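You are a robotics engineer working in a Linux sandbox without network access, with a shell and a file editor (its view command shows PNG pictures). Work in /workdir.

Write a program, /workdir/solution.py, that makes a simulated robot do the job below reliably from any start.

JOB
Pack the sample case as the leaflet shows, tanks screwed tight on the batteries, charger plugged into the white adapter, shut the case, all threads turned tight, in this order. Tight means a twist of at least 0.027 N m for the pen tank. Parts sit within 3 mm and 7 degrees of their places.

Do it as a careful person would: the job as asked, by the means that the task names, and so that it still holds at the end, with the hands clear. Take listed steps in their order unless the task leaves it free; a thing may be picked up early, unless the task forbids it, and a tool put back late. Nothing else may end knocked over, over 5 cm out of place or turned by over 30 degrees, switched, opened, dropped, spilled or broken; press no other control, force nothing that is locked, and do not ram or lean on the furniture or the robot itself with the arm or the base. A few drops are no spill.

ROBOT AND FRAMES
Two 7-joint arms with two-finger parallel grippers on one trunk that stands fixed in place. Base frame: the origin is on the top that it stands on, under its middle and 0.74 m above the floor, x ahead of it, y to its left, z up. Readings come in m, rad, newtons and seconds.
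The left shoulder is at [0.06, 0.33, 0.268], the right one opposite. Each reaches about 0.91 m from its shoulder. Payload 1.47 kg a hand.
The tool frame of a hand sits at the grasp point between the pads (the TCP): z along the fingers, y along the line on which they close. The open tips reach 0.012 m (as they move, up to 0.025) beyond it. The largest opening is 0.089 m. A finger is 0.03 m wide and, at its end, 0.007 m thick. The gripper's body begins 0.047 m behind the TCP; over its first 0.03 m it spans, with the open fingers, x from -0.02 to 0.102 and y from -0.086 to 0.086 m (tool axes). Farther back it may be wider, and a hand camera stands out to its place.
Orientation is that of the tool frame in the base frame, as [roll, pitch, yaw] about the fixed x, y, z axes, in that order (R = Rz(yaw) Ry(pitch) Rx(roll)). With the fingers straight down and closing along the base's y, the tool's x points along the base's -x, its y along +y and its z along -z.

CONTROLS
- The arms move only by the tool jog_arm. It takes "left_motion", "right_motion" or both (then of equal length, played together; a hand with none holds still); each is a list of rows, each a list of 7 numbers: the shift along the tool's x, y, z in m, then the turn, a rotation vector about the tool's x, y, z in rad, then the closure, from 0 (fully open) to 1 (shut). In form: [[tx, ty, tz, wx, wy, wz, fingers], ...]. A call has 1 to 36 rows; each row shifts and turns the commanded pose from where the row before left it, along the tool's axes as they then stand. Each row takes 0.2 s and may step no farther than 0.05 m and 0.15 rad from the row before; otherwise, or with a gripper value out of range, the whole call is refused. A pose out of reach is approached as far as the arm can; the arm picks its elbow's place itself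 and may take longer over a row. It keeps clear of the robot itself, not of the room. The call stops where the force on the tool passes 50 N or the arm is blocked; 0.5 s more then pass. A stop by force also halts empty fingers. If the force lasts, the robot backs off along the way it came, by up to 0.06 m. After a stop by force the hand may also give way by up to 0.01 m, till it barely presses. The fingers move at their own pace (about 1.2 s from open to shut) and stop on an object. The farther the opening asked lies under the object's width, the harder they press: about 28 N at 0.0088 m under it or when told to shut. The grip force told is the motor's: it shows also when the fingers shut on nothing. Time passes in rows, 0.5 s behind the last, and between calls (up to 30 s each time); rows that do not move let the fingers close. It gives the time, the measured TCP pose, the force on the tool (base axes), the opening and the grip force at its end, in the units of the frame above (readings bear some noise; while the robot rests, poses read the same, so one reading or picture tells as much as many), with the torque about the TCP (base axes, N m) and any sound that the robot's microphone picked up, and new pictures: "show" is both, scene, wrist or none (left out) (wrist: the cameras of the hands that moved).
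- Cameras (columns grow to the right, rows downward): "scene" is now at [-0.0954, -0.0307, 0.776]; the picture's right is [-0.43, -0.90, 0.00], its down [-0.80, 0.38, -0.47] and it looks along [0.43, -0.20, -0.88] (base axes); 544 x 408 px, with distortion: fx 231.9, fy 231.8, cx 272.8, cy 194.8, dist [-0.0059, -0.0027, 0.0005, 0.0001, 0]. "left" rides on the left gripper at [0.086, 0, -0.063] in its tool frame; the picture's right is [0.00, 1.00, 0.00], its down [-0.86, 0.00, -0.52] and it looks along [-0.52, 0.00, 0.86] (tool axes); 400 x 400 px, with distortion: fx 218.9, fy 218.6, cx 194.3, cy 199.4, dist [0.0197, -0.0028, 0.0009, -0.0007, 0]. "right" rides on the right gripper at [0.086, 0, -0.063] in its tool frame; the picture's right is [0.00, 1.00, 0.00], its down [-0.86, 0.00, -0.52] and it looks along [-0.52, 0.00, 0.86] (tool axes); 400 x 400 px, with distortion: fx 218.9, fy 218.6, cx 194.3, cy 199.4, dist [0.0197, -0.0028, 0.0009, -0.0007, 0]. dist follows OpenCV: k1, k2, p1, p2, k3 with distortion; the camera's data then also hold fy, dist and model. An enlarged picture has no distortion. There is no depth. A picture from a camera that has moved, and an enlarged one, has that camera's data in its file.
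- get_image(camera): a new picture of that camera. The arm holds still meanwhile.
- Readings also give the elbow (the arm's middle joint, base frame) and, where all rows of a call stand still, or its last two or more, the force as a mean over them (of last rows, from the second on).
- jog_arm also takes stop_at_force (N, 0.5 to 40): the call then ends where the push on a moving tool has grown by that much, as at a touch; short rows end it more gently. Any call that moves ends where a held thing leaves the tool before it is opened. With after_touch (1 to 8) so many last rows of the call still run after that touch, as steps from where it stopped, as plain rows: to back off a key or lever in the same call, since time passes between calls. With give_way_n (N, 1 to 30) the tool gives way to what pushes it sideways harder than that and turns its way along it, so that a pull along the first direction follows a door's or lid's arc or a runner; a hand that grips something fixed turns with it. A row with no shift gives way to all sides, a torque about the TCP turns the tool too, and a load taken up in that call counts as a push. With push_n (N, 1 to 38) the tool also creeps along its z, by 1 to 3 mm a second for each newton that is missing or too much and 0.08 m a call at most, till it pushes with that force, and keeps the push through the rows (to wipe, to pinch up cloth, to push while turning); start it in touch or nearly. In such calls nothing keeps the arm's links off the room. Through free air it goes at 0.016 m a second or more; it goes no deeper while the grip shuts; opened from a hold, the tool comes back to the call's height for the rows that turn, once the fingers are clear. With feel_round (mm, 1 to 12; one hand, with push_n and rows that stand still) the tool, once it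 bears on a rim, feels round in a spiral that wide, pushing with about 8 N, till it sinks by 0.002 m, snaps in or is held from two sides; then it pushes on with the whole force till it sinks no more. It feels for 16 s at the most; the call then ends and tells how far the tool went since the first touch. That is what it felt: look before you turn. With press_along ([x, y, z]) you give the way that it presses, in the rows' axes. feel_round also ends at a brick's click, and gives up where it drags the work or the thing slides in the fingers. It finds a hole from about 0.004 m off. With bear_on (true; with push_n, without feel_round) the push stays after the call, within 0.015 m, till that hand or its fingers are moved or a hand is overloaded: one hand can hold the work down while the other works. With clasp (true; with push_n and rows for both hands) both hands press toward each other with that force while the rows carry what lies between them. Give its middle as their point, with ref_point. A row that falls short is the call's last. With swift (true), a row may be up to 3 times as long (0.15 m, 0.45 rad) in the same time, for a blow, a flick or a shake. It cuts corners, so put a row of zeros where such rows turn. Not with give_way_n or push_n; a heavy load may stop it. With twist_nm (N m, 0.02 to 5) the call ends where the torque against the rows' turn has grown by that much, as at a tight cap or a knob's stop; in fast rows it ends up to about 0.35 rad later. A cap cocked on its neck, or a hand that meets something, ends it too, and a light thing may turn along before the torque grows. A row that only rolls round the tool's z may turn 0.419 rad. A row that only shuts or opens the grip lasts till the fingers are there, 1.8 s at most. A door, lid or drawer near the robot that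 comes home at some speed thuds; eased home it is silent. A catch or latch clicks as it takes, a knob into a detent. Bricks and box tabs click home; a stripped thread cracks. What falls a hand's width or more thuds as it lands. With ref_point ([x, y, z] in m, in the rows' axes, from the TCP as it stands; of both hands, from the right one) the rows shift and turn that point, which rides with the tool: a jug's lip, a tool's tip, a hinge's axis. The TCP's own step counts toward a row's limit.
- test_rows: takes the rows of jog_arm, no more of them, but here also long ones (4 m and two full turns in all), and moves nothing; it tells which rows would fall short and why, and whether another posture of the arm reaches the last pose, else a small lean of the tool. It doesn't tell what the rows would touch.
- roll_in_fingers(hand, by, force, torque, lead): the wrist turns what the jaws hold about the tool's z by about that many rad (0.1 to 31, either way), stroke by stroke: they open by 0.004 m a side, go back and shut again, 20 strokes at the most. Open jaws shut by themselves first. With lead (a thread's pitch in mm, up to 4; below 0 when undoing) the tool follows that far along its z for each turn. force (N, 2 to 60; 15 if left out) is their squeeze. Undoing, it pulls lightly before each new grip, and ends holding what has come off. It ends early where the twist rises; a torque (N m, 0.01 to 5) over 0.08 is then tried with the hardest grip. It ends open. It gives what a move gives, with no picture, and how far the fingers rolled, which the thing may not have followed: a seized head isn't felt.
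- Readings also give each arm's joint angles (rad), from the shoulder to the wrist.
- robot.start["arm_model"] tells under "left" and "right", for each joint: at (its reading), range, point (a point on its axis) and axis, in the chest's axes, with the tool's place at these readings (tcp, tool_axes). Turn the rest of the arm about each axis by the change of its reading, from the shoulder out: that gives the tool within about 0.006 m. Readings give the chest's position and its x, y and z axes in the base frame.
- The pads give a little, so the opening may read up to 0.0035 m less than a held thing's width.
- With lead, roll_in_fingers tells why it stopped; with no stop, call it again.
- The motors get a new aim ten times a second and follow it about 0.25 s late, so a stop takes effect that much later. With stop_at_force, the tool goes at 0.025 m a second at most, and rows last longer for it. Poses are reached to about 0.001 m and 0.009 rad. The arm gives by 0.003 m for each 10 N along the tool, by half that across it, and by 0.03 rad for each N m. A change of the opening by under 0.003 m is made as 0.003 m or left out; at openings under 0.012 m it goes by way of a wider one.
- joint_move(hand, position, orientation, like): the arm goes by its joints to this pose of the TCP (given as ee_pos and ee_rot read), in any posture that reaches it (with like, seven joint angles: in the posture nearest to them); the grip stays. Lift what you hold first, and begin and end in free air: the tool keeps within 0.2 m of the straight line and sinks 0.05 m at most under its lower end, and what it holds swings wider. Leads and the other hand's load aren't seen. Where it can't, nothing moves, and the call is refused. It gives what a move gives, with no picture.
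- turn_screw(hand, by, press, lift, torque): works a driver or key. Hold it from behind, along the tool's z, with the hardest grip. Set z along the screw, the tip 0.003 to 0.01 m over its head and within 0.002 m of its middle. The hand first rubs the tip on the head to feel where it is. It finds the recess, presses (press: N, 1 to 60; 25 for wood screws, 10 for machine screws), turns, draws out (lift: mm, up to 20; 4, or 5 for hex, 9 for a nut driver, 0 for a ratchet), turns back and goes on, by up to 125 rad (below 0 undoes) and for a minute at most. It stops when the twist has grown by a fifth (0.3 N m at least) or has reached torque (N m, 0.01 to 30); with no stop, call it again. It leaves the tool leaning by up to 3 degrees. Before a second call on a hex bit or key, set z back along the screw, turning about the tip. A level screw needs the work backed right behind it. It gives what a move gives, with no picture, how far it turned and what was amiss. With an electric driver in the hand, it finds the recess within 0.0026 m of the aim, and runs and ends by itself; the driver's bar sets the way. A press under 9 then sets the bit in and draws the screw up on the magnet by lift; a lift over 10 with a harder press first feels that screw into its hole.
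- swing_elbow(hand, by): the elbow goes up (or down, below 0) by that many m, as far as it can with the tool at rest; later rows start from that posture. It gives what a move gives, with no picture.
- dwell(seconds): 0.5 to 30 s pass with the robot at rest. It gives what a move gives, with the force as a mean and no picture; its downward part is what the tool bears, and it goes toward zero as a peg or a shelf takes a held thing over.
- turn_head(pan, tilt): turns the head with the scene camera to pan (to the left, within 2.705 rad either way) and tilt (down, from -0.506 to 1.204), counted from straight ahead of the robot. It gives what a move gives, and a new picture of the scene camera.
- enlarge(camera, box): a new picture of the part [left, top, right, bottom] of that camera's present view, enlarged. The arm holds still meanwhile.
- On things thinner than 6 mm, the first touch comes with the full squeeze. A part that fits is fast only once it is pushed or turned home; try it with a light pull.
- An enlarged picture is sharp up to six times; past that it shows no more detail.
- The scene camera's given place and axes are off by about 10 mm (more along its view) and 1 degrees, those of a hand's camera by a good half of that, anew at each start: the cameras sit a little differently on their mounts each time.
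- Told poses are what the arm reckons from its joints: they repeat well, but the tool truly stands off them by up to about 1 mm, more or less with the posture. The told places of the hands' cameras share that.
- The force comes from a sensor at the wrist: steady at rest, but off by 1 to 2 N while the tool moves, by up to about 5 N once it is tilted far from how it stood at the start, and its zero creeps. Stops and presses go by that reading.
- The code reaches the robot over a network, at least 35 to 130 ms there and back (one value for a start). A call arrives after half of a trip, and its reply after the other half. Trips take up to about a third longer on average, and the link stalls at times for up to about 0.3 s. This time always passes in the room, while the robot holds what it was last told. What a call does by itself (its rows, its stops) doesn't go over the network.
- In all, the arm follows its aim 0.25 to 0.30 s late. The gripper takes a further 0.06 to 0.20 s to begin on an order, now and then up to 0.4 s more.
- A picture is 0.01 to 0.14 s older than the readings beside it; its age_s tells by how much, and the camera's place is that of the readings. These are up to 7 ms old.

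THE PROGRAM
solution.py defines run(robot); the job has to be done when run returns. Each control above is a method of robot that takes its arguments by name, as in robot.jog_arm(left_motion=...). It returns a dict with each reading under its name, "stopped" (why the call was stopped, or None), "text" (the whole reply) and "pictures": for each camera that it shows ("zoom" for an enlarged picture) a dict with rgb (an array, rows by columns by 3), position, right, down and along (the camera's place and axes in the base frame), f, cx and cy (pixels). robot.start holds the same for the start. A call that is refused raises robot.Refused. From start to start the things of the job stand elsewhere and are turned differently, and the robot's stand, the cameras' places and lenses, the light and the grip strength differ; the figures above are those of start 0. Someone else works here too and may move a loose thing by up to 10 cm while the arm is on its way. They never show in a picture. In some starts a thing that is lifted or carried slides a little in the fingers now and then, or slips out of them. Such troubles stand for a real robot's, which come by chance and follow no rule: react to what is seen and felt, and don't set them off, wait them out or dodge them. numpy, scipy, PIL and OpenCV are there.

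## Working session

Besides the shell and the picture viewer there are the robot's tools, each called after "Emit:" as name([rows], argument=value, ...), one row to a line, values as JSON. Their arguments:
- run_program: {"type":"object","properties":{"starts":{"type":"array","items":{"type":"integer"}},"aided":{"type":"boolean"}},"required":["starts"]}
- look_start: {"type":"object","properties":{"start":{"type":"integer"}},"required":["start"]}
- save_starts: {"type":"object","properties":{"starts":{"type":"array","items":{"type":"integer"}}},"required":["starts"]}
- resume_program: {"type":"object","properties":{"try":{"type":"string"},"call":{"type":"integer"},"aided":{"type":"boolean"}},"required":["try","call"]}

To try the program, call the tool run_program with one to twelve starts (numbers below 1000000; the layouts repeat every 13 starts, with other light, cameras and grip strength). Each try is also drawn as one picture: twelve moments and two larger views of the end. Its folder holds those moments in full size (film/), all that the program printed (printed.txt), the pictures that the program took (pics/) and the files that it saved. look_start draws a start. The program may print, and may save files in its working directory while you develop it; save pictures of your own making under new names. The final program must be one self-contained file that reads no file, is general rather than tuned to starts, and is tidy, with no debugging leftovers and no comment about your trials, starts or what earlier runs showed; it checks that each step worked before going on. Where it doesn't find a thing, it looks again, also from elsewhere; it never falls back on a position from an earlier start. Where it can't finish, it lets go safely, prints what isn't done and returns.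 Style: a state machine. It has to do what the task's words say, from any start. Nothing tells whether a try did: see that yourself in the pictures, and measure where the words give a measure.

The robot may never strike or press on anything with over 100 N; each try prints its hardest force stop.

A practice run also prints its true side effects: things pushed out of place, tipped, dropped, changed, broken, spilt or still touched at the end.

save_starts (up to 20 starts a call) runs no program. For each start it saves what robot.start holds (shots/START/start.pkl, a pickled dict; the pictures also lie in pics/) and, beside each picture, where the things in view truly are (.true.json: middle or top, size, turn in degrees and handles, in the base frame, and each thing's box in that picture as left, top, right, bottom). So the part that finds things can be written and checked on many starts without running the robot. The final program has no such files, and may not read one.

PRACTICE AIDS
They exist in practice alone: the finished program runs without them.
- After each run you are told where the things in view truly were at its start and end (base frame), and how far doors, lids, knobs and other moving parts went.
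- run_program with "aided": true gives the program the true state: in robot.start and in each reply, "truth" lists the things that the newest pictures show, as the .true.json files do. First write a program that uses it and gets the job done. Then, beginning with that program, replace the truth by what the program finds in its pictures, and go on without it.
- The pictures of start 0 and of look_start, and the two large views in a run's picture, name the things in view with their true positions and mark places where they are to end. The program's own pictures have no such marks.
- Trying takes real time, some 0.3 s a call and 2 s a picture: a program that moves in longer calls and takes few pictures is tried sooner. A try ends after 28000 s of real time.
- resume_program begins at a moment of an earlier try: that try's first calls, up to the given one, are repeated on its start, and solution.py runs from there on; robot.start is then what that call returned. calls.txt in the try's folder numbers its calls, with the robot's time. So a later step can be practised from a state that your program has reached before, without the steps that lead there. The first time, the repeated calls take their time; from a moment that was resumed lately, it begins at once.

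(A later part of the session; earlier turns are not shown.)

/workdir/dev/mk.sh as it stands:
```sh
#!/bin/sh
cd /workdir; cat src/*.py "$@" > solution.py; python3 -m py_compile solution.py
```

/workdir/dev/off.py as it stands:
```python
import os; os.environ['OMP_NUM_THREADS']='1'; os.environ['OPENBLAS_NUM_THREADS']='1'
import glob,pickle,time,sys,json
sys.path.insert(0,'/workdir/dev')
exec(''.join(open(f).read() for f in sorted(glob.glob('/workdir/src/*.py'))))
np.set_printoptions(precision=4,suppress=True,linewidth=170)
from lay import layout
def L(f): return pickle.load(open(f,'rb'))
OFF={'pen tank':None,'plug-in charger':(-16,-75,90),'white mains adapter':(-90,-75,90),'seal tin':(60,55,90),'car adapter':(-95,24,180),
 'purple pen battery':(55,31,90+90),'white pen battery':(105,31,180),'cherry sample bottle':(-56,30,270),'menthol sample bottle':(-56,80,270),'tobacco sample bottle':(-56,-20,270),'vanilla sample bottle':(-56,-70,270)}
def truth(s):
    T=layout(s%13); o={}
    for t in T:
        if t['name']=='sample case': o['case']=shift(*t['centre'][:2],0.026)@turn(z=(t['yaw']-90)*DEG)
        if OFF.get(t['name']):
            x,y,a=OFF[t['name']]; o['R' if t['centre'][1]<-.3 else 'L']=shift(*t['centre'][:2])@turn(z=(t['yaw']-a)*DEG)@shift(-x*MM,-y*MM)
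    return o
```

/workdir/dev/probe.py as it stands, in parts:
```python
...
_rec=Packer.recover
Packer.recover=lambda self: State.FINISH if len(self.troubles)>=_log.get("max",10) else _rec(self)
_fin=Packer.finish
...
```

Emit:
run_program(starts=[100,101,102,103,104,105,106,107,108,109,110,111])

```text
start 100: the program ran to its end; ended at 893 s after 574 calls; force stops 0; side effects: none; picture: runs/041_start100/film.png
truly, at the start (base frame, m): sample case middle [0.301, -0.258, 0.013], turned 77.0 degrees; white pen battery middle [0.329, -0.518, 0.02], turned -156.0 degrees; purple pen battery middle [0.283, -0.538, 0.02], turned -156.0 degrees; tobacco sample bottle middle [0.203, -0.631, 0.02], turned -66.0 degrees; menthol sample bottle middle [0.162, -0.54, 0.02], turned -66.0 degrees; vanilla sample bottle middle [0.224, -0.676, 0.02], turned -66.0 degrees; cherry sample bottle middle [0.182, -0.585, 0.02], turned -66.0 degrees; white mains adapter middle [0.136, 0.028, 0.02], turned 82.0 degrees; car adapter middle [0.144, 0.127, 0.02], turned 172.0 degrees; spare coil middle [0.208, 0.094, 0.02], turned 82.0 degrees; spare coil middle [0.213, 0.133, 0.02], turned 82.0 degrees; spare coil middle [0.218, 0.173, 0.02], turned 82.0 degrees; seal tin middle [0.302, 0.137, 0.014], turned 82.0 degrees; pen tank middle [0.332, 0.02, 0.02], turned 172.0 degrees; pen tank middle [0.282, 0.027, 0.02], turned 172.0 degrees; plug-in charger middle [0.21, 0.018, 0.02], turned 82.0 degrees
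truly, at the end (base frame, m): sample case middle [0.301, -0.258, 0.013], turned 77.0 degrees; tobacco sample bottle middle [0.241, -0.346, 0.026], turned -103.0 degrees; menthol sample bottle middle [0.25, -0.31, 0.026], turned -103.0 degrees; vanilla sample bottle middle [0.258, -0.273, 0.026], turned -103.0 degrees; cherry sample bottle middle [0.267, -0.235, 0.026], turned -103.0 degrees; seal tin middle [0.275, -0.149, 0.029], turned 69.0 degrees; pen tank middle [0.363, -0.274, 0.025], turned -13.0 degrees; pen tank middle [0.332, -0.267, 0.025], turned -13.0 degrees; parts board middle [0.246, -0.589, 0.009], turned 114.0 degrees; sample case leaflet middle [-0.047, -0.612, 0.133], turned 86.0 degrees
The case is packed and shut.

start 101: the program ran to its end; ended at 896 s after 575 calls; force stops 0; side effects: none; picture: runs/041_start101/film.png
truly, at the start (base frame, m): sample case middle [0.296, -0.229, 0.013], turned 74.0 degrees; white pen battery middle [0.325, -0.518, 0.02], turned -157.0 degrees; purple pen battery middle [0.279, -0.537, 0.02], turned -157.0 degrees; tobacco sample bottle middle [0.196, -0.627, 0.02], turned -67.0 degrees; menthol sample bottle middle [0.158, -0.535, 0.02], turned -67.0 degrees; vanilla sample bottle middle [0.216, -0.673, 0.02], turned -67.0 degrees; cherry sample bottle middle [0.177, -0.581, 0.02], turned -67.0 degrees; white mains adapter middle [0.166, 0.027, 0.02], turned 68.0 degrees; car adapter middle [0.199, 0.12, 0.02], turned 158.0 degrees; spare coil middle [0.252, 0.073, 0.02], turned 68.0 degrees; spare coil middle [0.267, 0.11, 0.02], turned 68.0 degrees; spare coil middle [0.282, 0.147, 0.02], turned 68.0 degrees; seal tin middle [0.354, 0.09, 0.014], turned 68.0 degrees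; pen tank middle [0.353, -0.03, 0.02], turned 158.0 degrees; pen tank middle [0.307, -0.011, 0.02], turned 158.0 degrees; plug-in charger middle [0.234, -0.001, 0.02], turned 68.0 degrees
truly, at the end (base frame, m): sample case middle [0.296, -0.229, 0.013], turned 74.0 degrees; tobacco sample bottle middle [0.23, -0.314, 0.026], turned -106.0 degrees; menthol sample bottle middle [0.241, -0.278, 0.026], turned -106.0 degrees; vanilla sample bottle middle [0.252, -0.241, 0.026], turned -106.0 degrees; car adapter middle [0.346, -0.16, 0.027], turned 164.0 degrees; spare coil middle [0.381, -0.169, 0.03], turned -39.0 degrees; spare coil middle [0.374, -0.194, 0.03], turned -39.0 degrees; spare coil middle [0.388, -0.144, 0.03], turned -39.0 degrees; seal tin middle [0.277, -0.118, 0.029], turned 51.0 degrees; pen tank middle [0.357, -0.249, 0.025], turned -16.0 degrees; pen tank middle [0.326, -0.24, 0.025], turned -16.0 degrees; plug-in charger middle [0.291, -0.167, 0.027], turned 74.0 degrees; parts board middle [0.24, -0.587, 0.009], turned 113.0 degrees; sample case leaflet middle [-0.047, -0.618, 0.133], turned 92.0 degrees
The case is packed and shut.

start 102: the program ran to its end; ended at 888 s after 580 calls; force stops 0; side effects: none; picture: runs/041_start102/film.png
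truly, at the start (base frame, m): sample case middle [0.276, -0.28, 0.013], turned 85.0 degrees; white pen battery middle [0.334, -0.551, 0.02], turned -178.0 degrees; purple pen battery middle [0.284, -0.553, 0.02], turned -178.0 degrees; tobacco sample bottle middle [0.175, -0.608, 0.02], turned -88.0 degrees; menthol sample bottle middle [0.171, -0.508, 0.02], turned -88.0 degrees; vanilla sample bottle middle [0.176, -0.658, 0.02], turned -88.0 degrees; cherry sample bottle middle [0.173, -0.558, 0.02], turned -88.0 degrees; white mains adapter middle [0.156, -0.053, 0.02], turned 105.0 degrees; car adapter middle [0.126, 0.041, 0.02], turned -165.0 degrees; spare coil middle [0.187, 0.074, 0.02], turned 105.0 degrees; spare coil middle [0.176, 0.113, 0.02], turned 105.0 degrees; seal tin middle [0.268, 0.111, 0.014], turned 105.0 degrees; pen tank middle [0.34, 0.015, 0.02], turned -165.0 degrees; pen tank middle [0.291, 0.002, 0.02], turned -165.0 degrees; plug-in charger middle [0.228, -0.034, 0.02], turned 105.0 degrees; sample case leaflet middle [-0.029, -0.624, 0.133], turned 89.0 degrees
truly, at the end (base frame, m): sample case middle [0.276, -0.28, 0.013], turned 85.0 degrees; tobacco sample bottle middle [0.228, -0.377, 0.026], turned -95.0 degrees; menthol sample bottle middle [0.231, -0.339, 0.026], turned -95.0 degrees; vanilla sample bottle middle [0.234, -0.301, 0.026], turned -94.0 degrees; pen tank middle [0.339, -0.287, 0.025], turned -4.0 degrees; pen tank middle [0.307, -0.285, 0.025], turned -4.0 degrees; parts board middle [0.23, -0.586, 0.009], turned 92.0 degrees; sample case leaflet middle [-0.029, -0.624, 0.133], turned 89.0 degrees
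truly, parts that move: sample case lid turns from 0 (shut) to 100 (open) degrees: 96.3 at the start, -0 to 96.5 on the way, -0 at the end
The case is packed and shut.

start 103: the program ran to its end; ended at 956 s after 616 calls; force stops 0; side effects: none; picture: runs/041_start103/film.png
truly, at the start (base frame, m): sample case middle [0.277, -0.243, 0.013], turned 90.0 degrees; white pen battery middle [0.285, -0.481, 0.02], turned -174.0 degrees; purple pen battery middle [0.235, -0.486, 0.02], turned -174.0 degrees; tobacco sample bottle middle [0.13, -0.548, 0.02], turned -84.0 degrees; menthol sample bottle middle [0.12, -0.449, 0.02], turned -84.0 degrees; vanilla sample bottle middle [0.136, -0.598, 0.02], turned -84.0 degrees; cherry sample bottle middle [0.125, -0.499, 0.02], turned -84.0 degrees; white mains adapter middle [0.14, -0.006, 0.02], turned 92.0 degrees; car adapter middle [0.131, 0.093, 0.02], turned -178.0 degrees; spare coil middle [0.199, 0.071, 0.02], turned 92.0 degrees; spare coil middle [0.198, 0.111, 0.02], turned 92.0 degrees; spare coil middle [0.196, 0.151, 0.02], turned 92.0 degrees; seal tin middle [0.285, 0.13, 0.014], turned 92.0 degrees; pen tank middle [0.335, 0.02, 0.02], turned -178.0 degrees; pen tank middle [0.285, 0.018, 0.02], turned -178.0 degrees; plug-in charger middle [0.214, -0.003, 0.02], turned 92.0 degrees
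truly, at the end (base frame, m): sample case middle [0.277, -0.243, 0.013], turned 90.0 degrees; tobacco sample bottle middle [0.239, -0.344, 0.026], turned -90.0 degrees; menthol sample bottle middle [0.239, -0.305, 0.026], turned -90.0 degrees; vanilla sample bottle middle [0.238, -0.268, 0.026], turned -90.0 degrees; pen tank middle [0.341, -0.244, 0.025], turned 0.0 degrees; parts board middle [0.184, -0.523, 0.009], turned 96.0 degrees
PLACE: the coil 1 slipped out of the right hand
The case is packed and shut.

start 104: the program ran to its end; ended at 534 s after 273 calls; force stops 0; side effects: none; picture: runs/041_start104/film.png
truly, at the start (base frame, m): sample case middle [0.294, -0.224, 0.013], turned 75.0 degrees; white pen battery middle [0.31, -0.514, 0.02], turned -157.0 degrees; purple pen battery middle [0.264, -0.534, 0.02], turned -157.0 degrees; cherry sample bottle middle [0.162, -0.579, 0.02], turned -67.0 degrees; white mains adapter middle [0.178, -0.044, 0.02], turned 93.0 degrees; car adapter middle [0.168, 0.054, 0.02], turned -177.0 degrees; spare coil middle [0.236, 0.034, 0.02], turned 93.0 degrees; spare coil middle [0.234, 0.074, 0.02], turned 93.0 degrees; spare coil middle [0.232, 0.114, 0.02], turned 93.0 degrees; seal tin middle [0.321, 0.093, 0.014], turned 93.0 degrees; pen tank middle [0.372, -0.016, 0.02], turned -177.0 degrees; pen tank middle [0.322, -0.018, 0.02], turned -177.0 degrees; plug-in charger middle [0.252, -0.04, 0.02], turned 93.0 degrees; parts board middle [0.264, 0.035, 0.009], turned 93.0 degrees; sample case lid middle [0.179, -0.194, 0.113], turned to 98.0 degrees (shut 0.0, open 100.0)
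truly, at the end (base frame, m): sample case middle [0.294, -0.224, 0.013], turned 75.0 degrees; white pen battery middle [0.338, -0.31, 0.025], turned 165.0 degrees; purple pen battery middle [0.308, -0.302, 0.025], turned 165.0 degrees; menthol sample bottle middle [0.143, -0.533, 0.02], turned -67.0 degrees; vanilla sample bottle middle [0.202, -0.671, 0.02], turned -67.0 degrees; cherry sample bottle middle [0.162, -0.579, 0.02], turned -67.0 degrees; white mains adapter middle [0.178, -0.044, 0.02], turned 93.0 degrees; car adapter middle [0.343, -0.153, 0.027], turned 165.0 degrees; spare coil middle [0.236, 0.034, 0.02], turned 93.0 degrees; spare coil middle [0.234, 0.074, 0.02], turned 93.0 degrees; spare coil middle [0.232, 0.114, 0.02], turned 93.0 degrees; seal tin middle [0.321, 0.093, 0.014], turned 93.0 degrees; pen tank middle [0.326, -0.234, 0.025], turned -15.0 degrees; pen tank middle [0.356, -0.242, 0.025], turned -15.0 degrees; plug-in charger middle [0.252, -0.04, 0.02], turned 93.0 degrees; parts board middle [0.226, -0.584, 0.009], turned 113.0 degrees
truly, parts that move: sample case lid turns from 0 (shut) to 100 (open) degrees: 98 at the start, 98 to 98.1 on the way, 98.1 at the end
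SET_UP: the right camera does not make out its fingers
PICK: no grip suits the white adapter
PICK: no grip suits the white adapter
PICK: no grip suits the white adapter
PICK: no grip suits the white adapter
PICK: no grip suits the white adapter
PICK: no grip suits the white adapter
PICK: no grip suits the white adapter
PICK: no grip suits the white adapter
PICK: no grip suits the white adapter
PICK: no grip suits the white adapter
PICK: no grip suits the white adapter
PICK: no grip suits the white adapter
Not done: the charger is not packed; the red bottle is not packed; the yellow bottle is not packed; the green bottle is not packed; the brown bottle is not packed; the tin is not packed; the coil 1 is not packed; the coil 2 is not packed; the coil 3 is not packed; the case is not shut

start 105: the program ran to its end; ended at 902 s after 573 calls; force stops 0; side effects: none; picture: runs/041_start105/film.png
truly, at the start (base frame, m): sample case middle [0.268, -0.287, 0.013], turned 93.0 degrees; white pen battery middle [0.34, -0.525, 0.02], turned 175.0 degrees; purple pen battery middle [0.29, -0.521, 0.02], turned 175.0 degrees; tobacco sample bottle middle [0.176, -0.563, 0.02], turned -95.0 degrees; menthol sample bottle middle [0.184, -0.463, 0.02], turned -95.0 degrees; vanilla sample bottle middle [0.172, -0.613, 0.02], turned -95.0 degrees; cherry sample bottle middle [0.18, -0.513, 0.02], turned -95.0 degrees; white mains adapter middle [0.126, -0.019, 0.02], turned 97.0 degrees; car adapter middle [0.109, 0.078, 0.02], turned -173.0 degrees; spare coil middle [0.178, 0.063, 0.02], turned 97.0 degrees; spare coil middle [0.173, 0.103, 0.02], turned 97.0 degrees; spare coil middle [0.168, 0.142, 0.02], turned 97.0 degrees; seal tin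 middle [0.259, 0.128, 0.014], turned 97.0 degrees; pen tank middle [0.317, 0.023, 0.02], turned -173.0 degrees; pen tank middle [0.268, 0.017, 0.02], turned -173.0 degrees; plug-in charger middle [0.199, -0.01, 0.02], turned 97.0 degrees
truly, at the end (base frame, m): sample case middle [0.268, -0.287, 0.013], turned 93.0 degrees; tobacco sample bottle middle [0.234, -0.389, 0.026], turned -87.0 degrees; menthol sample bottle middle [0.232, -0.352, 0.026], turned -87.0 degrees; vanilla sample bottle middle [0.23, -0.314, 0.026], turned -87.0 degrees; seal tin middle [0.213, -0.188, 0.029], turned 100.0 degrees; pen tank middle [0.333, -0.286, 0.025], turned 3.0 degrees; pen tank middle [0.3, -0.288, 0.025], turned 3.0 degrees; parts board middle [0.233, -0.547, 0.009], turned 85.0 degrees
The case is packed and shut.

start 106: the program ran to its end; ended at 906 s after 582 calls; force stops 0; side effects: none; picture: runs/041_start106/film.png
truly, at the start (base frame, m): sample case middle [0.277, -0.225, 0.013], turned 58.0 degrees; white pen battery middle [0.4, -0.577, 0.02], turned 165.0 degrees; purple pen battery middle [0.352, -0.564, 0.02], turned 165.0 degrees; tobacco sample bottle middle [0.231, -0.585, 0.02], turned -105.0 degrees; menthol sample bottle middle [0.257, -0.488, 0.02], turned -105.0 degrees; vanilla sample bottle middle [0.218, -0.633, 0.02], turned -105.0 degrees; cherry sample bottle middle [0.244, -0.537, 0.02], turned -105.0 degrees; white mains adapter middle [0.141, 0.022, 0.02], turned 84.0 degrees; car adapter middle [0.147, 0.121, 0.02], turned 174.0 degrees; spare coil middle [0.211, 0.091, 0.02], turned 84.0 degrees; spare coil middle [0.215, 0.13, 0.02], turned 84.0 degrees; spare coil middle [0.219, 0.17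, 0.02], turned 84.0 degrees; seal tin middle [0.304, 0.136, 0.014], turned 84.0 degrees; pen tank middle [0.337, 0.021, 0.02], turned 174.0 degrees; pen tank middle [0.287, 0.026, 0.02], turned 174.0 degrees; plug-in charger middle [0.215, 0.015, 0.02], turned 84.0 degrees
truly, at the end (base frame, m): sample case middle [0.277, -0.225, 0.013], turned 58.0 degrees; tobacco sample bottle middle [0.191, -0.29, 0.026], turned -122.0 degrees; menthol sample bottle middle [0.211, -0.258, 0.026], turned -122.0 degrees; vanilla sample bottle middle [0.232, -0.226, 0.026], turned -122.0 degrees; seal tin middle [0.288, -0.113, 0.029], turned 52.0 degrees; pen tank middle [0.331, -0.261, 0.025], turned -32.0 degrees; parts board middle [0.29, -0.58, 0.009], turned 75.0 degrees; sample case leaflet middle [-0.046, -0.633, 0.133], turned 88.0 degrees
The case is packed and shut.

start 107: the program ran to its end; ended at 2152 s after 1381 calls; force stops 0; side effects: none; picture: runs/041_start107/film.png
truly, at the start (base frame, m): sample case middle [0.281, -0.243, 0.013], turned 84.0 degrees; white pen battery middle [0.332, -0.58, 0.02], turned 152.0 degrees; purple pen battery middle [0.288, -0.557, 0.02], turned 152.0 degrees; tobacco sample bottle middle [0.167, -0.549, 0.02], turned -118.0 degrees; menthol sample bottle middle [0.214, -0.461, 0.02], turned -118.0 degrees; white mains adapter middle [0.162, -0.039, 0.02], turned 92.0 degrees; car adapter middle [0.153, 0.06, 0.02], turned -178.0 degrees; spare coil middle [0.221, 0.039, 0.02], turned 92.0 degrees; spare coil middle [0.22, 0.079, 0.02], turned 92.0 degrees; spare coil middle [0.218, 0.119, 0.02], turned 92.0 degrees; seal tin middle [0.307, 0.097, 0.014], turned 92.0 degrees; pen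 tank middle [0.356, -0.013, 0.02], turned -178.0 degrees; pen tank middle [0.306, -0.015, 0.02], turned -178.0 degrees; plug-in charger middle [0.236, -0.036, 0.02], turned 92.0 degrees; sample case lid middle [0.16, -0.229, 0.112], turned to 100.0 degrees (shut 0.0, open 100.0); parts board middle [0.249, 0.04, 0.009], turned 92.0 degrees
truly, at the end (base frame, m): sample case middle [0.281, -0.243, 0.013], turned 84.0 degrees; white pen battery middle [0.337, -0.32, 0.025], turned 173.0 degrees; purple pen battery middle [0.305, -0.317, 0.025], turned 174.0 degrees; tobacco sample bottle middle [0.232, -0.338, 0.026], turned -96.0 degrees; menthol sample bottle middle [0.236, -0.3, 0.026], turned -96.0 degrees; vanilla sample bottle middle [0.24, -0.262, 0.026], turned -96.0 degrees; cherry sample bottle middle [0.243, -0.225, 0.026], turned -96.0 degrees; car adapter middle [0.318, -0.165, 0.027], turned 174.0 degrees; spare coil middle [0.357, -0.143, 0.03], turned -4.0 degrees; spare coil middle [0.146, -0.154, 0.007], turned 59.0 degrees; spare coil middle [0.218, 0.119, 0.02], turned 92.0 degrees; seal tin middle [0.242, -0.137, 0.029], turned 86.0 degrees; pen tank middle [0.345, -0.251, 0.025], turned -7.0 degrees; pen tank middle [0.313, -0.248, 0.025], turned -6.0 degrees; plug-in charger middle [0.266, -0.183, 0.027], turned 83.0 degrees; parts board middle [0.225, -0.558, 0.009], turned 62.0 degrees
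truly, parts that move: sample case lid turns from 0 (shut) to 100 (open) degrees: 100 at the start, 100 to 100 on the way, 100 at the end
PLACE: the coil 2 slipped out of the left hand
PINPOINT: the coil 2 is not made out where it seemed to be
PINPOINT: the coil 2 is not made out where it seemed to be
PINPOINT: the coil 2 is not made out where it seemed to be
PINPOINT: the coil 2 is not made out where it seemed to be
PINPOINT: the coil 2 is not made out where it seemed to be
PINPOINT: the coil 2 is not made out where it seemed to be
PINPOINT: no camera gets to the place
SEARCH: not found: coil 2
SEARCH: not found: coil 2
SEARCH: not found: coil 2
PINPOINT: no camera gets to the place
Not done: the coil 2 is not packed; the coil 3 is not packed; the case is not shut

start 108: the program ran to its end; ended at 998 s after 647 calls; force stops 0; side effects: none; picture: runs/041_start108/film.png
truly, at the start (base frame, m): sample case middle [0.253, -0.228, 0.013], turned 96.0 degrees; white pen battery middle [0.307, -0.537, 0.02], turned 164.0 degrees; purple pen battery middle [0.259, -0.523, 0.02], turned 164.0 degrees; vanilla sample bottle middle [0.124, -0.59, 0.02], turned -106.0 degrees; white mains adapter middle [0.126, 0.004, 0.02], turned 84.0 degrees; car adapter middle [0.131, 0.103, 0.02], turned 174.0 degrees; seal tin middle [0.289, 0.119, 0.014], turned 84.0 degrees; pen tank middle [0.322, 0.003, 0.02], turned 174.0 degrees; pen tank middle [0.273, 0.008, 0.02], turned 174.0 degrees; plug-in charger middle [0.2, -0.003, 0.02], turned 84.0 degrees; parts board middle [0.223, 0.07, 0.009], turned 84.0 degrees; sample case lid middle [0.136, -0.239, 0.113], turned to 97.1 degrees (shut 0.0, open 100.0)
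truly, at the end (base frame, m): sample case middle [0.253, -0.228, 0.013], turned 96.0 degrees; tobacco sample bottle middle [0.224, -0.331, 0.026], turned -84.0 degrees; menthol sample bottle middle [0.22, -0.294, 0.026], turned -84.0 degrees; vanilla sample bottle middle [0.217, -0.256, 0.026], turned -84.0 degrees; cherry sample bottle middle [0.213, -0.217, 0.026], turned -84.0 degrees; pen tank middle [0.316, -0.223, 0.025], turned 6.0 degrees; parts board middle [0.197, -0.538, 0.009], turned 74.0 degrees
truly, parts that move: sample case lid turns from 0 (shut) to 100 (open) degrees: 97.1 at the start, -0 to 97.3 on the way, -0 at the end
PLACE: the tin slipped out of the left hand
The case is packed and shut.

start 109: the program ran to its end; ended at 905 s after 603 calls; force stops 0; side effects: none; picture: runs/041_start109/film.png
truly, at the start (base frame, m): sample case middle [0.268, -0.283, 0.013], turned 94.0 degrees; white pen battery middle [0.319, -0.595, 0.02], turned 162.0 degrees; purple pen battery middle [0.272, -0.58, 0.02], turned 162.0 degrees; tobacco sample bottle middle [0.151, -0.594, 0.02], turned -108.0 degrees; menthol sample bottle middle [0.182, -0.499, 0.02], turned -108.0 degrees; vanilla sample bottle middle [0.135, -0.641, 0.02], turned -108.0 degrees; cherry sample bottle middle [0.166, -0.546, 0.02], turned -108.0 degrees; white mains adapter middle [0.144, -0.022, 0.02], turned 81.0 degrees; car adapter middle [0.154, 0.077, 0.02], turned 171.0 degrees; spare coil middle [0.217, 0.043, 0.02], turned 81.0 degrees; spare coil middle [0.223, 0.083, 0.02], turned 81.0 degrees; spare coil middle [0.229, 0.122, 0.02], turned 81.0 degrees; seal tin middle [0.312, 0.084, 0.014], turned 81.0 degrees; pen tank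 middle [0.34, -0.033, 0.02], turned 171.0 degrees; pen tank middle [0.29, -0.025, 0.02], turned 171.0 degrees; plug-in charger middle [0.218, -0.033, 0.02], turned 81.0 degrees
truly, at the end (base frame, m): sample case middle [0.268, -0.283, 0.013], turned 94.0 degrees; tobacco sample bottle middle [0.235, -0.386, 0.026], turned -87.0 degrees; menthol sample bottle middle [0.234, -0.348, 0.026], turned -86.0 degrees; vanilla sample bottle middle [0.23, -0.31, 0.026], turned -86.0 degrees; seal tin middle [0.212, -0.186, 0.029], turned 85.0 degrees; pen tank middle [0.3, -0.283, 0.025], turned 4.0 degrees; parts board middle [0.21, -0.592, 0.009], turned 72.0 degrees
The case is packed and shut.

start 110: the program ran to its end; ended at 925 s after 594 calls; force stops 0; side effects: none; picture: runs/041_start110/film.png
truly, at the start (base frame, m): sample case middle [0.28, -0.251, 0.013], turned 115.0 degrees; white pen battery middle [0.301, -0.567, 0.02], turned 166.0 degrees; purple pen battery middle [0.253, -0.555, 0.02], turned 166.0 degrees; tobacco sample bottle middle [0.132, -0.577, 0.02], turned -104.0 degrees; menthol sample bottle middle [0.157, -0.48, 0.02], turned -104.0 degrees; vanilla sample bottle middle [0.12, -0.626, 0.02], turned -104.0 degrees; cherry sample bottle middle [0.145, -0.529, 0.02], turned -104.0 degrees; white mains adapter middle [0.162, 0.0, 0.02], turned 88.0 degrees; car adapter middle [0.161, 0.099, 0.02], turned 178.0 degrees; spare coil middle [0.227, 0.072, 0.02], turned 88.0 degrees; spare coil middle [0.228, 0.112, 0.02], turned 88.0 degrees; spare coil middle [0.23, 0.152, 0.02], turned 88.0 degrees; seal tin middle [0.317, 0.124, 0.014], turned 88.0 degrees; pen tank middle [0.358, 0.011, 0.02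], turned 178.0 degrees; pen tank middle [0.308, 0.012, 0.02], turned 178.0 degrees; plug-in charger middle [0.236, -0.003, 0.02], turned 88.0 degrees
truly, at the end (base frame, m): sample case middle [0.281, -0.251, 0.013], turned 115.0 degrees; tobacco sample bottle middle [0.288, -0.358, 0.026], turned -65.0 degrees; menthol sample bottle middle [0.271, -0.324, 0.026], turned -65.0 degrees; vanilla sample bottle middle [0.255, -0.29, 0.026], turned -65.0 degrees; seal tin middle [0.193, -0.18, 0.029], turned 113.0 degrees; pen tank middle [0.339, -0.225, 0.025], turned 25.0 degrees; pen tank middle [0.311, -0.238, 0.025], turned 25.0 degrees; parts board middle [0.192, -0.571, 0.009], turned 76.0 degrees
SET_UP: the right camera does not make out its fingers
The case is packed and shut.

start 111: the program ran to its end; ended at 898 s after 549 calls; force stops 0; side effects: none; picture: runs/041_start111/film.png
truly, at the start (base frame, m): sample case middle [0.3, -0.206, 0.013], turned 88.0 degrees; white pen battery middle [0.353, -0.453, 0.02], turned -175.0 degrees; purple pen battery middle [0.303, -0.458, 0.02], turned -175.0 degrees; tobacco sample bottle middle [0.198, -0.519, 0.02], turned -85.0 degrees; menthol sample bottle middle [0.188, -0.42, 0.02], turned -85.0 degrees; vanilla sample bottle middle [0.202, -0.569, 0.02], turned -85.0 degrees; cherry sample bottle middle [0.193, -0.47, 0.02], turned -85.0 degrees; white mains adapter middle [0.154, 0.009, 0.02], turned 96.0 degrees; car adapter middle [0.139, 0.107, 0.02], turned -174.0 degrees; spare coil middle [0.208, 0.09, 0.02], turned 96.0 degrees; spare coil middle [0.204, 0.13, 0.02], turned 96.0 degrees; spare coil middle [0.199, 0.169, 0.02], turned 96.0 degrees; seal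 tin middle [0.29, 0.154, 0.014], turned 96.0 degrees; pen tank middle [0.346, 0.047, 0.02], turned -174.0 degrees; pen tank middle [0.296, 0.042, 0.02], turned -174.0 degrees; plug-in charger middle [0.228, 0.016, 0.02], turned 96.0 degrees
truly, at the end (base frame, m): sample case middle [0.3, -0.206, 0.013], turned 88.0 degrees; tobacco sample bottle middle [0.258, -0.305, 0.026], turned -92.0 degrees; menthol sample bottle middle [0.26, -0.267, 0.026], turned -92.0 degrees; vanilla sample bottle middle [0.26, -0.229, 0.026], turned -92.0 degrees; cherry sample bottle middle [0.262, -0.191, 0.026], turned -92.0 degrees; pen tank middle [0.364, -0.21, 0.025], turned -2.0 degrees; parts board middle [0.251, -0.494, 0.009], turned 95.0 degrees; sample case leaflet middle [-0.051, -0.613, 0.133], turned 87.0 degrees
The case is packed and shut.
```

```bash
cd /workdir && ls runs/041_start104 runs/041_start104/pics | head -40 && cat runs/041_start104/printed.txt | head -5 && head -30 runs/041_start104/calls.txt && tail -8 runs/041_start104/calls.txt
```

```text
runs/041_start104:
calls.txt
film
film.png
pics
printed.txt
solution.py

runs/041_start104/pics:
000_left.json
000_left.png
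000_right.json
000_right.png
000_scene.json
000_scene.png
007_zoom.json
007_zoom.png
010_zoom.json
010_zoom.png
011_zoom.json
011_zoom.png
014_zoom.json
014_zoom.png
017_zoom.json
017_zoom.png
018_zoom.json
018_zoom.png
024_zoom.json
024_zoom.png
026_zoom.json
026_zoom.png
027_zoom.json
027_zoom.png
037_zoom.json
037_zoom.png
038_zoom.json
038_zoom.png
039_zoom.json
039_zoom.png
040_zoom.json
SET_UP: the right camera does not make out its fingers
PICK: no grip suits the white adapter
PICK: no grip suits the white adapter
PICK: no grip suits the white adapter
PICK: no grip suits the white adapter
1 1.5 s joint_move
2 3.1 s joint_move
3 5.4 s joint_move
4 7.0 s joint_move
5 9.5 s jog_arm
6 9.6 s enlarge
7 11.6 s jog_arm
8 11.7 s enlarge
9 11.8 s enlarge
10 13.2 s joint_move
11 14.8 s jog_arm
12 15.0 s enlarge
13 17.1 s jog_arm
14 17.2 s enlarge
15 17.3 s enlarge
16 19.3 s joint_move
17 21.2 s joint_move
18 23.2 s joint_move
19 24.8 s jog_arm
20 25.0 s enlarge
21 26.9 s jog_arm
22 27.0 s enlarge
23 27.1 s enlarge
24 28.6 s joint_move
25 30.0 s joint_move
26 31.4 s joint_move
27 32.8 s joint_move
28 33.6 s jog_arm
29 35.8 s joint_move
30 38.0 s joint_move
266 493.1 s jog_arm
267 494.2 s jog_arm
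268 496.1 s jog_arm
269 497.6 s jog_arm
270 497.7 s enlarge
271 529.9 s joint_move
272 532.1 s joint_move
273 534.4 s joint_move
```

View /workdir/runs/041_start107/film.png

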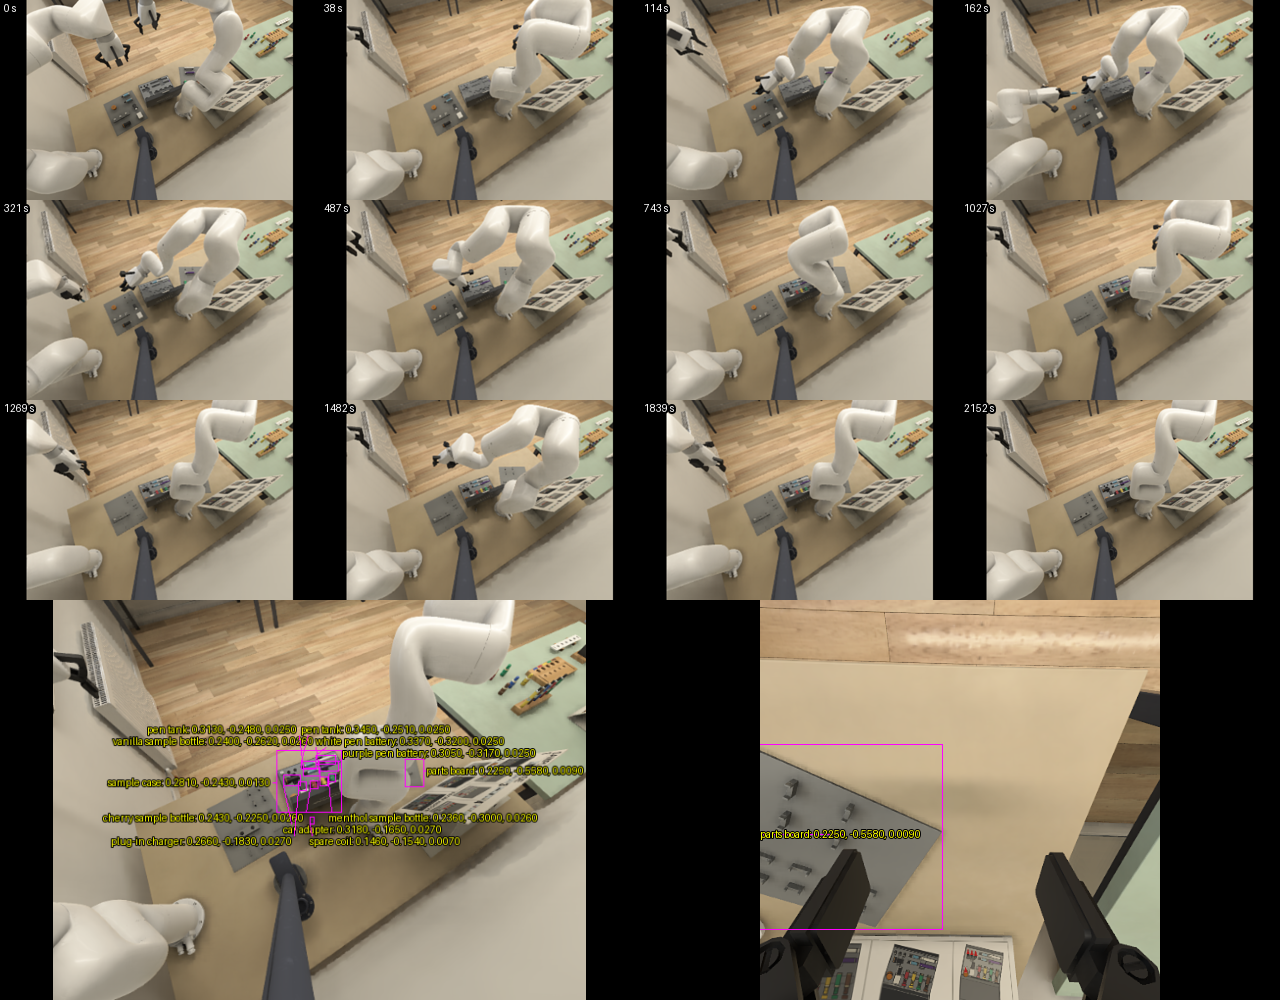

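```bash
cd /workdir && sed -i 's/_log.get("max",10)/_log.get("max",4)/' dev/probe.py && dev/mk.sh dev/probe.py
```

```text
(no output)
```

Emit:
run_program(starts=[104,107,110], aided=true)

```text
start 104: the program ran to its end; ended at 974 s after 613 calls; force stops 0; side effects: none; picture: runs/042_start104/film.png
truly, at the start (base frame, m): sample case middle [0.294, -0.224, 0.013], turned 75.0 degrees; white pen battery middle [0.31, -0.514, 0.02], turned -157.0 degrees; purple pen battery middle [0.264, -0.534, 0.02], turned -157.0 degrees; cherry sample bottle middle [0.162, -0.579, 0.02], turned -67.0 degrees; white mains adapter middle [0.178, -0.044, 0.02], turned 93.0 degrees; car adapter middle [0.168, 0.054, 0.02], turned -177.0 degrees; spare coil middle [0.236, 0.034, 0.02], turned 93.0 degrees; spare coil middle [0.234, 0.074, 0.02], turned 93.0 degrees; spare coil middle [0.232, 0.114, 0.02], turned 93.0 degrees; seal tin middle [0.321, 0.093, 0.014], turned 93.0 degrees; pen tank middle [0.372, -0.016, 0.02], turned -177.0 degrees; pen tank middle [0.322, -0.018, 0.02], turned -177.0 degrees; plug-in charger middle [0.252, -0.04, 0.02], turned 93.0 degrees; parts board middle [0.264, 0.035, 0.009], turned 93.0 degrees; sample case lid middle [0.179, -0.194, 0.113], turned to 98.0 degrees (shut 0.0, open 100.0)
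truly, at the end (base frame, m): sample case middle [0.294, -0.224, 0.013], turned 75.0 degrees; tobacco sample bottle middle [0.231, -0.311, 0.026], turned -105.0 degrees; menthol sample bottle middle [0.241, -0.274, 0.026], turned -105.0 degrees; vanilla sample bottle middle [0.251, -0.239, 0.026], turned -105.0 degrees; cherry sample bottle middle [0.26, -0.201, 0.026], turned -105.0 degrees; seal tin middle [0.272, -0.114, 0.029], turned 78.0 degrees; pen tank middle [0.325, -0.235, 0.025], turned -15.0 degrees; pen tank middle [0.357, -0.242, 0.025], turned -15.0 degrees; parts board middle [0.226, -0.584, 0.009], turned 113.0 degrees; sample case leaflet middle [-0.059, -0.635, 0.133], turned 91.0 degrees
truly, parts that move: sample case lid turns from 0 (shut) to 100 (open) degrees: 98 at the start, 98 to 98.3 on the way, 98.3 at the end
SET_UP: the right camera does not make out its fingers
The case is packed and shut.

start 107: the program ran to its end; ended at 915 s after 616 calls; force stops 0; side effects: none; picture: runs/042_start107/film.png
truly, at the start (base frame, m): sample case middle [0.281, -0.243, 0.013], turned 84.0 degrees; white pen battery middle [0.332, -0.58, 0.02], turned 152.0 degrees; purple pen battery middle [0.288, -0.557, 0.02], turned 152.0 degrees; tobacco sample bottle middle [0.167, -0.549, 0.02], turned -118.0 degrees; menthol sample bottle middle [0.214, -0.461, 0.02], turned -118.0 degrees; white mains adapter middle [0.162, -0.039, 0.02], turned 92.0 degrees; car adapter middle [0.153, 0.06, 0.02], turned -178.0 degrees; spare coil middle [0.221, 0.039, 0.02], turned 92.0 degrees; spare coil middle [0.22, 0.079, 0.02], turned 92.0 degrees; spare coil middle [0.218, 0.119, 0.02], turned 92.0 degrees; seal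 tin middle [0.307, 0.097, 0.014], turned 92.0 degrees; pen tank middle [0.356, -0.013, 0.02], turned -178.0 degrees; pen tank middle [0.306, -0.015, 0.02], turned -178.0 degrees; plug-in charger middle [0.236, -0.036, 0.02], turned 92.0 degrees; sample case lid middle [0.16, -0.229, 0.112], turned to 100.0 degrees (shut 0.0, open 100.0); parts board middle [0.249, 0.04, 0.009], turned 92.0 degrees
truly, at the end (base frame, m): sample case middle [0.281, -0.243, 0.013], turned 84.0 degrees; tobacco sample bottle middle [0.232, -0.338, 0.026], turned -96.0 degrees; menthol sample bottle middle [0.236, -0.3, 0.026], turned -96.0 degrees; vanilla sample bottle middle [0.24, -0.263, 0.026], turned -96.0 degrees; spare coil middle [0.357, -0.143, 0.03], turned -4.0 degrees; spare coil middle [0.35, -0.194, 0.03], turned -6.0 degrees; spare coil middle [0.354, -0.169, 0.03], turned -5.0 degrees; seal tin middle [0.242, -0.137, 0.029], turned 85.0 degrees; pen tank middle [0.313, -0.247, 0.025], turned -6.0 degrees; pen tank middle [0.344, -0.251, 0.025], turned -6.0 degrees; plug-in charger middle [0.265, -0.183, 0.027], turned 84.0 degrees; parts board middle [0.225, -0.558, 0.009], turned 62.0 degrees
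truly, parts that move: sample case lid turns from 0 (shut) to 100 (open) degrees: 100 at the start, -0 to 100 on the way, -0 at the end
The case is packed and shut.

start 110: the program ran to its end; ended at 919 s after 586 calls; force stops 0; side effects: none; picture: runs/042_start110/film.png
truly, at the start (base frame, m): sample case middle [0.28, -0.251, 0.013], turned 115.0 degrees; white pen battery middle [0.301, -0.567, 0.02], turned 166.0 degrees; purple pen battery middle [0.253, -0.555, 0.02], turned 166.0 degrees; tobacco sample bottle middle [0.132, -0.577, 0.02], turned -104.0 degrees; menthol sample bottle middle [0.157, -0.48, 0.02], turned -104.0 degrees; vanilla sample bottle middle [0.12, -0.626, 0.02], turned -104.0 degrees; cherry sample bottle middle [0.145, -0.529, 0.02], turned -104.0 degrees; white mains adapter middle [0.162, 0.0, 0.02], turned 88.0 degrees; car adapter middle [0.161, 0.099, 0.02], turned 178.0 degrees; spare coil middle [0.227, 0.072, 0.02], turned 88.0 degrees; spare coil middle [0.228, 0.112, 0.02], turned 88.0 degrees; spare coil middle [0.23, 0.152, 0.02], turned 88.0 degrees; seal tin middle [0.317, 0.124, 0.014], turned 88.0 degrees; pen tank middle [0.358, 0.011, 0.02], turned 178.0 degrees; pen tank middle [0.308, 0.012, 0.02], turned 178.0 degrees; plug-in charger middle [0.236, -0.003, 0.02], turned 88.0 degrees
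truly, at the end (base frame, m): sample case middle [0.281, -0.251, 0.013], turned 115.0 degrees; tobacco sample bottle middle [0.287, -0.359, 0.026], turned -65.0 degrees; menthol sample bottle middle [0.271, -0.324, 0.026], turned -66.0 degrees; vanilla sample bottle middle [0.255, -0.289, 0.026], turned -66.0 degrees; seal tin middle [0.194, -0.18, 0.029], turned 113.0 degrees; pen tank middle [0.339, -0.226, 0.025], turned 25.0 degrees; pen tank middle [0.31, -0.24, 0.025], turned 25.0 degrees; parts board middle [0.192, -0.571, 0.009], turned 76.0 degrees
The case is packed and shut.
```

```bash
cd /workdir && grep -n -E "lid at|detour|pick white|TROUBLE|STAND|PUT_DOWN" runs/042_start104/log.txt runs/040_start78/log.txt | cut -c1-170; cat dev/why.py; cat dev/ov.py; cat dev/dv.py | head -50; cat runs/041_start104/pics/007_zoom.json
```

```text
runs/042_start104/log.txt:2:  TROUBLE the right camera does not make out its fingers [call 9]
runs/042_start104/log.txt:24:    v14 lid at 96.0 0.94
runs/042_start104/log.txt:38:    v18 pick white battery right 0 2.59
runs/042_start104/log.txt:144:    v47 pick white adapter None None inf
runs/042_start104/log.txt:145:    v47 detour right 0.03 [0.2  0.18 0.01] [-1.  0.  0.]
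runs/042_start104/log.txt:147:PUT_DOWN white adapter [call 292, t 519, real 885]
runs/042_start104/log.txt:152:    v49 pick white adapter left 0 2.72
runs/042_start104/log.txt:154:STAND_UP white adapter [call 313, t 554, real 932]
runs/040_start78/log.txt:21:    v11 lid at 97.0 0.82
runs/040_start78/log.txt:35:    v15 pick white battery right 0 2.56
runs/040_start78/log.txt:37:  TROUBLE the right hand did not get hold of the white battery [call 98]
runs/040_start78/log.txt:42:    v18 pick white battery right 2 5.43
runs/040_start78/log.txt:161:    v51 pick white adapter None None inf
runs/040_start78/log.txt:162:    v51 detour right 0.03 [0.2  0.18 0.01] [-1.  0.  0.]
runs/040_start78/log.txt:164:PUT_DOWN white adapter [call 317, t 582, real 791]
runs/040_start78/log.txt:169:    v53 pick white adapter left 0 2.74
runs/040_start78/log.txt:171:STAND_UP white adapter [call 338, t 617, real 812]
runs/040_start78/log.txt:273:  TROUBLE the coil 1 slipped out of the left hand [call 556]
runs/040_start78/log.txt:284:    v94 detour right 0.01 [ 0.28  0.19 -0.  ] [-0.  0.  1.]
runs/040_start78/log.txt:286:PUT_DOWN coil 1 [call 602, t 1010, real 1121]
exec(open('/workdir/dev/dv.py').read())
def why(pl,poses):
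    f=pl.postures(poses,-.06)
    if not f: return 'unreachable'
    J=np.array([j for _,j in f]); E,g=pl.follow(J,poses); k=g.argmax(); out=[]
    for q in (J[k],E[k]):
        c,r=pl.arm.balls(q[None],pl.tool_balls); c=c[0]; a,b=pl.pairs
        own=np.linalg.norm(c[a]-c[b],axis=1)-r[a]-r[b]; out.append((own.min(),'own%d-%d'%(a[own.argmin()],b[own.argmin()])))
        for n,d in [('wall%d'%i,box_distance(*w,c)) for i,w in enumerate(pl.walls)]+[('floor%d'%i,np.where(pl.tips,9,box_distance(*w,c))) for i,w in enumerate(pl.floors)]+[('things',np.where(pl.tips,9,ball_distance(pl.things,c)))]:
            d=np.where(pl.moving,d-r,9); out.append((d.min(),n+'/b%d'%(d.argmin()-len(LINK_BALLS))))
    return '%.0f '%(g[k]*1e3)+min(out)[1]
def mock(s):
    Rb.start=L(f'/workdir/shots/{s%13}/start.pkl'); m=Packer(Rb); c=m.cell; o=truth(s); c.case=o['case']; c.case_known=True; c.lid_angle=(84 if s%13==8 else 99)*DEG; seats(c)
    for p in c.parts: b,T=BOARD[p.name]; p.pose=o[b]@T; p.known=True; c.racks[p]=p.shape.balls(raised(p.pose,-.01))
    return m
def table(m,name,where,G=None):
    c=m.cell; p=next(p for p in c.parts if p.name==name); T=c.case@p.seat if where=='seat' else p.pose
    for h in m.hands:
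        print('  ',name,where,h.side,[why(h.planner(g.width+2*PLAY,p.shape.balls(inv(g.pose)) if where=='seat' else NO_LOAD,True),[raised(T@g.pose,LIFT),T@g.pose]) for g in G or p.grips])
if sys.argv[0].endswith('why.py'):
    for s in sys.argv[3:]: print(s); table(mock(int(s)),sys.argv[1],sys.argv[2])
exec(open('/workdir/dev/dv.py').read())
PARTS={p.name:p for it in make_parts() for p in (it,it.mate) if p}
def view(run,n):
    d=L(glob.glob(f'/workdir/runs/{run}*/v{n:03d}.pkl')[0]); return d,Picture(d['shot'],d['pose'],d.get('grey',0.0))
def shape_of(d,name):
    sh=PARTS[name].shape
    if 'coil' in name and os.environ.get('FULL'): sh=COIL
    return sh+PARTS[name].mate.shape if PARTS[name].mate and d['parts'][name][2] else sh
def overlay(run,n,k=1.25):
    d,p=view(run,n); items=[]
    for name,(T,packed,joined) in d['parts'].items():
        if T is not None and p.shows(p.pixels(apply(T,PARTS[name].shape.middle)),-100):
            items.append((apply(T,shape_of(d,name).outline(apply(inv(T),p.eye),2*MM)[0]),(255,0,0)))
    if d['case'] is not None: items.append((apply(d['case'],FOAM_POINTS),(0,255,0)))
    return draw(d['shot']['rgb'],p,items,k*400/len(d['shot']['rgb'])*(2 if len(d['shot']['rgb'])>500 and k>1.25 else 1),f'{n} {d["by"]}')
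if __name__=='__main__' and sys.argv[0].endswith('ov.py'):
    run=sys.argv[1]; K=float(os.environ.get('K',1)); sheet([overlay(run,int(n),K) for n in sys.argv[2:]],int(os.environ.get('C',4)))
exec(open('/workdir/dev/off.py').read())
from PIL import Image
A0=np.arctan2(0.518,0.8555); MNT=shift(0.086,0,-0.063); MNT[:3,:3]=np.array([[0,1,0],[-np.cos(A0),0,-np.sin(A0)],[-np.sin(A0),0,np.cos(A0)]]).T
def toolof(st,h):
    T=shift(*st[h+'_ee_pos']); T[:3,:3]=Rotation.from_euler('xyz',st[h+'_ee_rot']).as_matrix(); return T
def draw(rgb,pic,items,k=2,txt=''):
    im=cv2.resize((255*(rgb/255.)**0.7).astype(np.uint8),None,fx=k,fy=k,interpolation=cv2.INTER_CUBIC)
    for P,c in items:
        for u in (pic.pixels(P)+.5)*k-.5:
            if 0<=u[0]<im.shape[1]-1 and 0<=u[1]<im.shape[0]-1: im[int(round(u[1])),int(round(u[0]))]=c; cv2.circle(im,(int(u[0]*16),int(u[1]*16)),10,c,-1,cv2.LINE_AA,4)
    cv2.putText(im,txt,(4,14),0,.5,(255,255,0)); return im
def sheet(ims,cols,out='/workdir/pics/m1.png'):
    h=max(i.shape[0] for i in ims); w=max(i.shape[1] for i in ims); W=np.zeros((h*((len(ims)+cols-1)//cols),w*min(cols,len(ims)),3),np.uint8)
    for k,i in enumerate(ims): W[k//cols*h:k//cols*h+i.shape[0],k%cols*w:k%cols*w+i.shape[1]]=i
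    Image.fromarray(W).save(out)
def mm(x,y,z,yaw): return shift(x*MM,y*MM,z*MM)@turn(z=yaw*DEG)
def oldpic(f,s,h):
    d=L(f); T=toolof(d['st'],h)
    return d,Picture(d['pic'],T@L('/workdir/dev/ms.pkl')[s,h]),T
class Rb:
    Refused=Exception
BOARD={'tank 1':('L',mm(105,-85,20,90)),'tank 2':('L',mm(55,-85,20,90)),'charger':('L',mm(-28,-75,20,180)),'adapter':('L',mm(-70,-75,20,180)),'car adapter':('L',mm(-95,53,20,-90)),'tin':('L',mm(60,55,4,0)@UPRIGHT),
 'purple battery':('R',mm(55,72,20,90)),'white battery':('R',mm(105,72,20,90)),**{f'coil {i+1}':('L',mm(-28,y,9,0)@UPRIGHT) for i,y in enumerate((0,40,80))},**{f'{n} bottle':('R',mm(-25,y,20,180)) for n,y in(('green',80),('red',30),('brown',-20),('yellow',-70))}}
BOARD['white adapter']=BOARD.pop('adapter'); BOARD['tin']=('L',mm(60,55,4,180)@UPRIGHT)
Cell.note=lambda self,*a: print('   ',*a)
def seats(c):
    for p in c.items:
        k=p.name.split()[0]
        if 'bottle' in p.name: p.seat=placed_at(-8.5,BOTTLE_ROWS[BOTTLE_COLOURS.index(k)],-.2,180)
        if 'battery' in p.name: p.seat=placed_at(PEN_ROWS[PEN_COLOURS.index(k)],-31,-.75,90)
def mock(s):
    Rb.start=L(f'/workdir/shots/{s%13}/start.pkl'); m=Packer(Rb); c=m.cell; o=truth(s); c.case=o['case']; c.case_known=True; c.lid_angle=(72 if s%13==8 else 98)*DEG; seats(c)
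    for p in c.parts: b,T=BOARD[p.name]; p.pose=o[b]@T; p.known=True
    return m
{"position": [0.4661, -0.7398, 0.2207], "right": [0.0032, -1.0, -0.0026], "down": [-0.8543, -0.0041, 0.5197], "along": [-0.5197, 0.0005, -0.8543], "f": 444.2, "cx": 198.3, "cy": 58.6, "age_s": 0.108}
```

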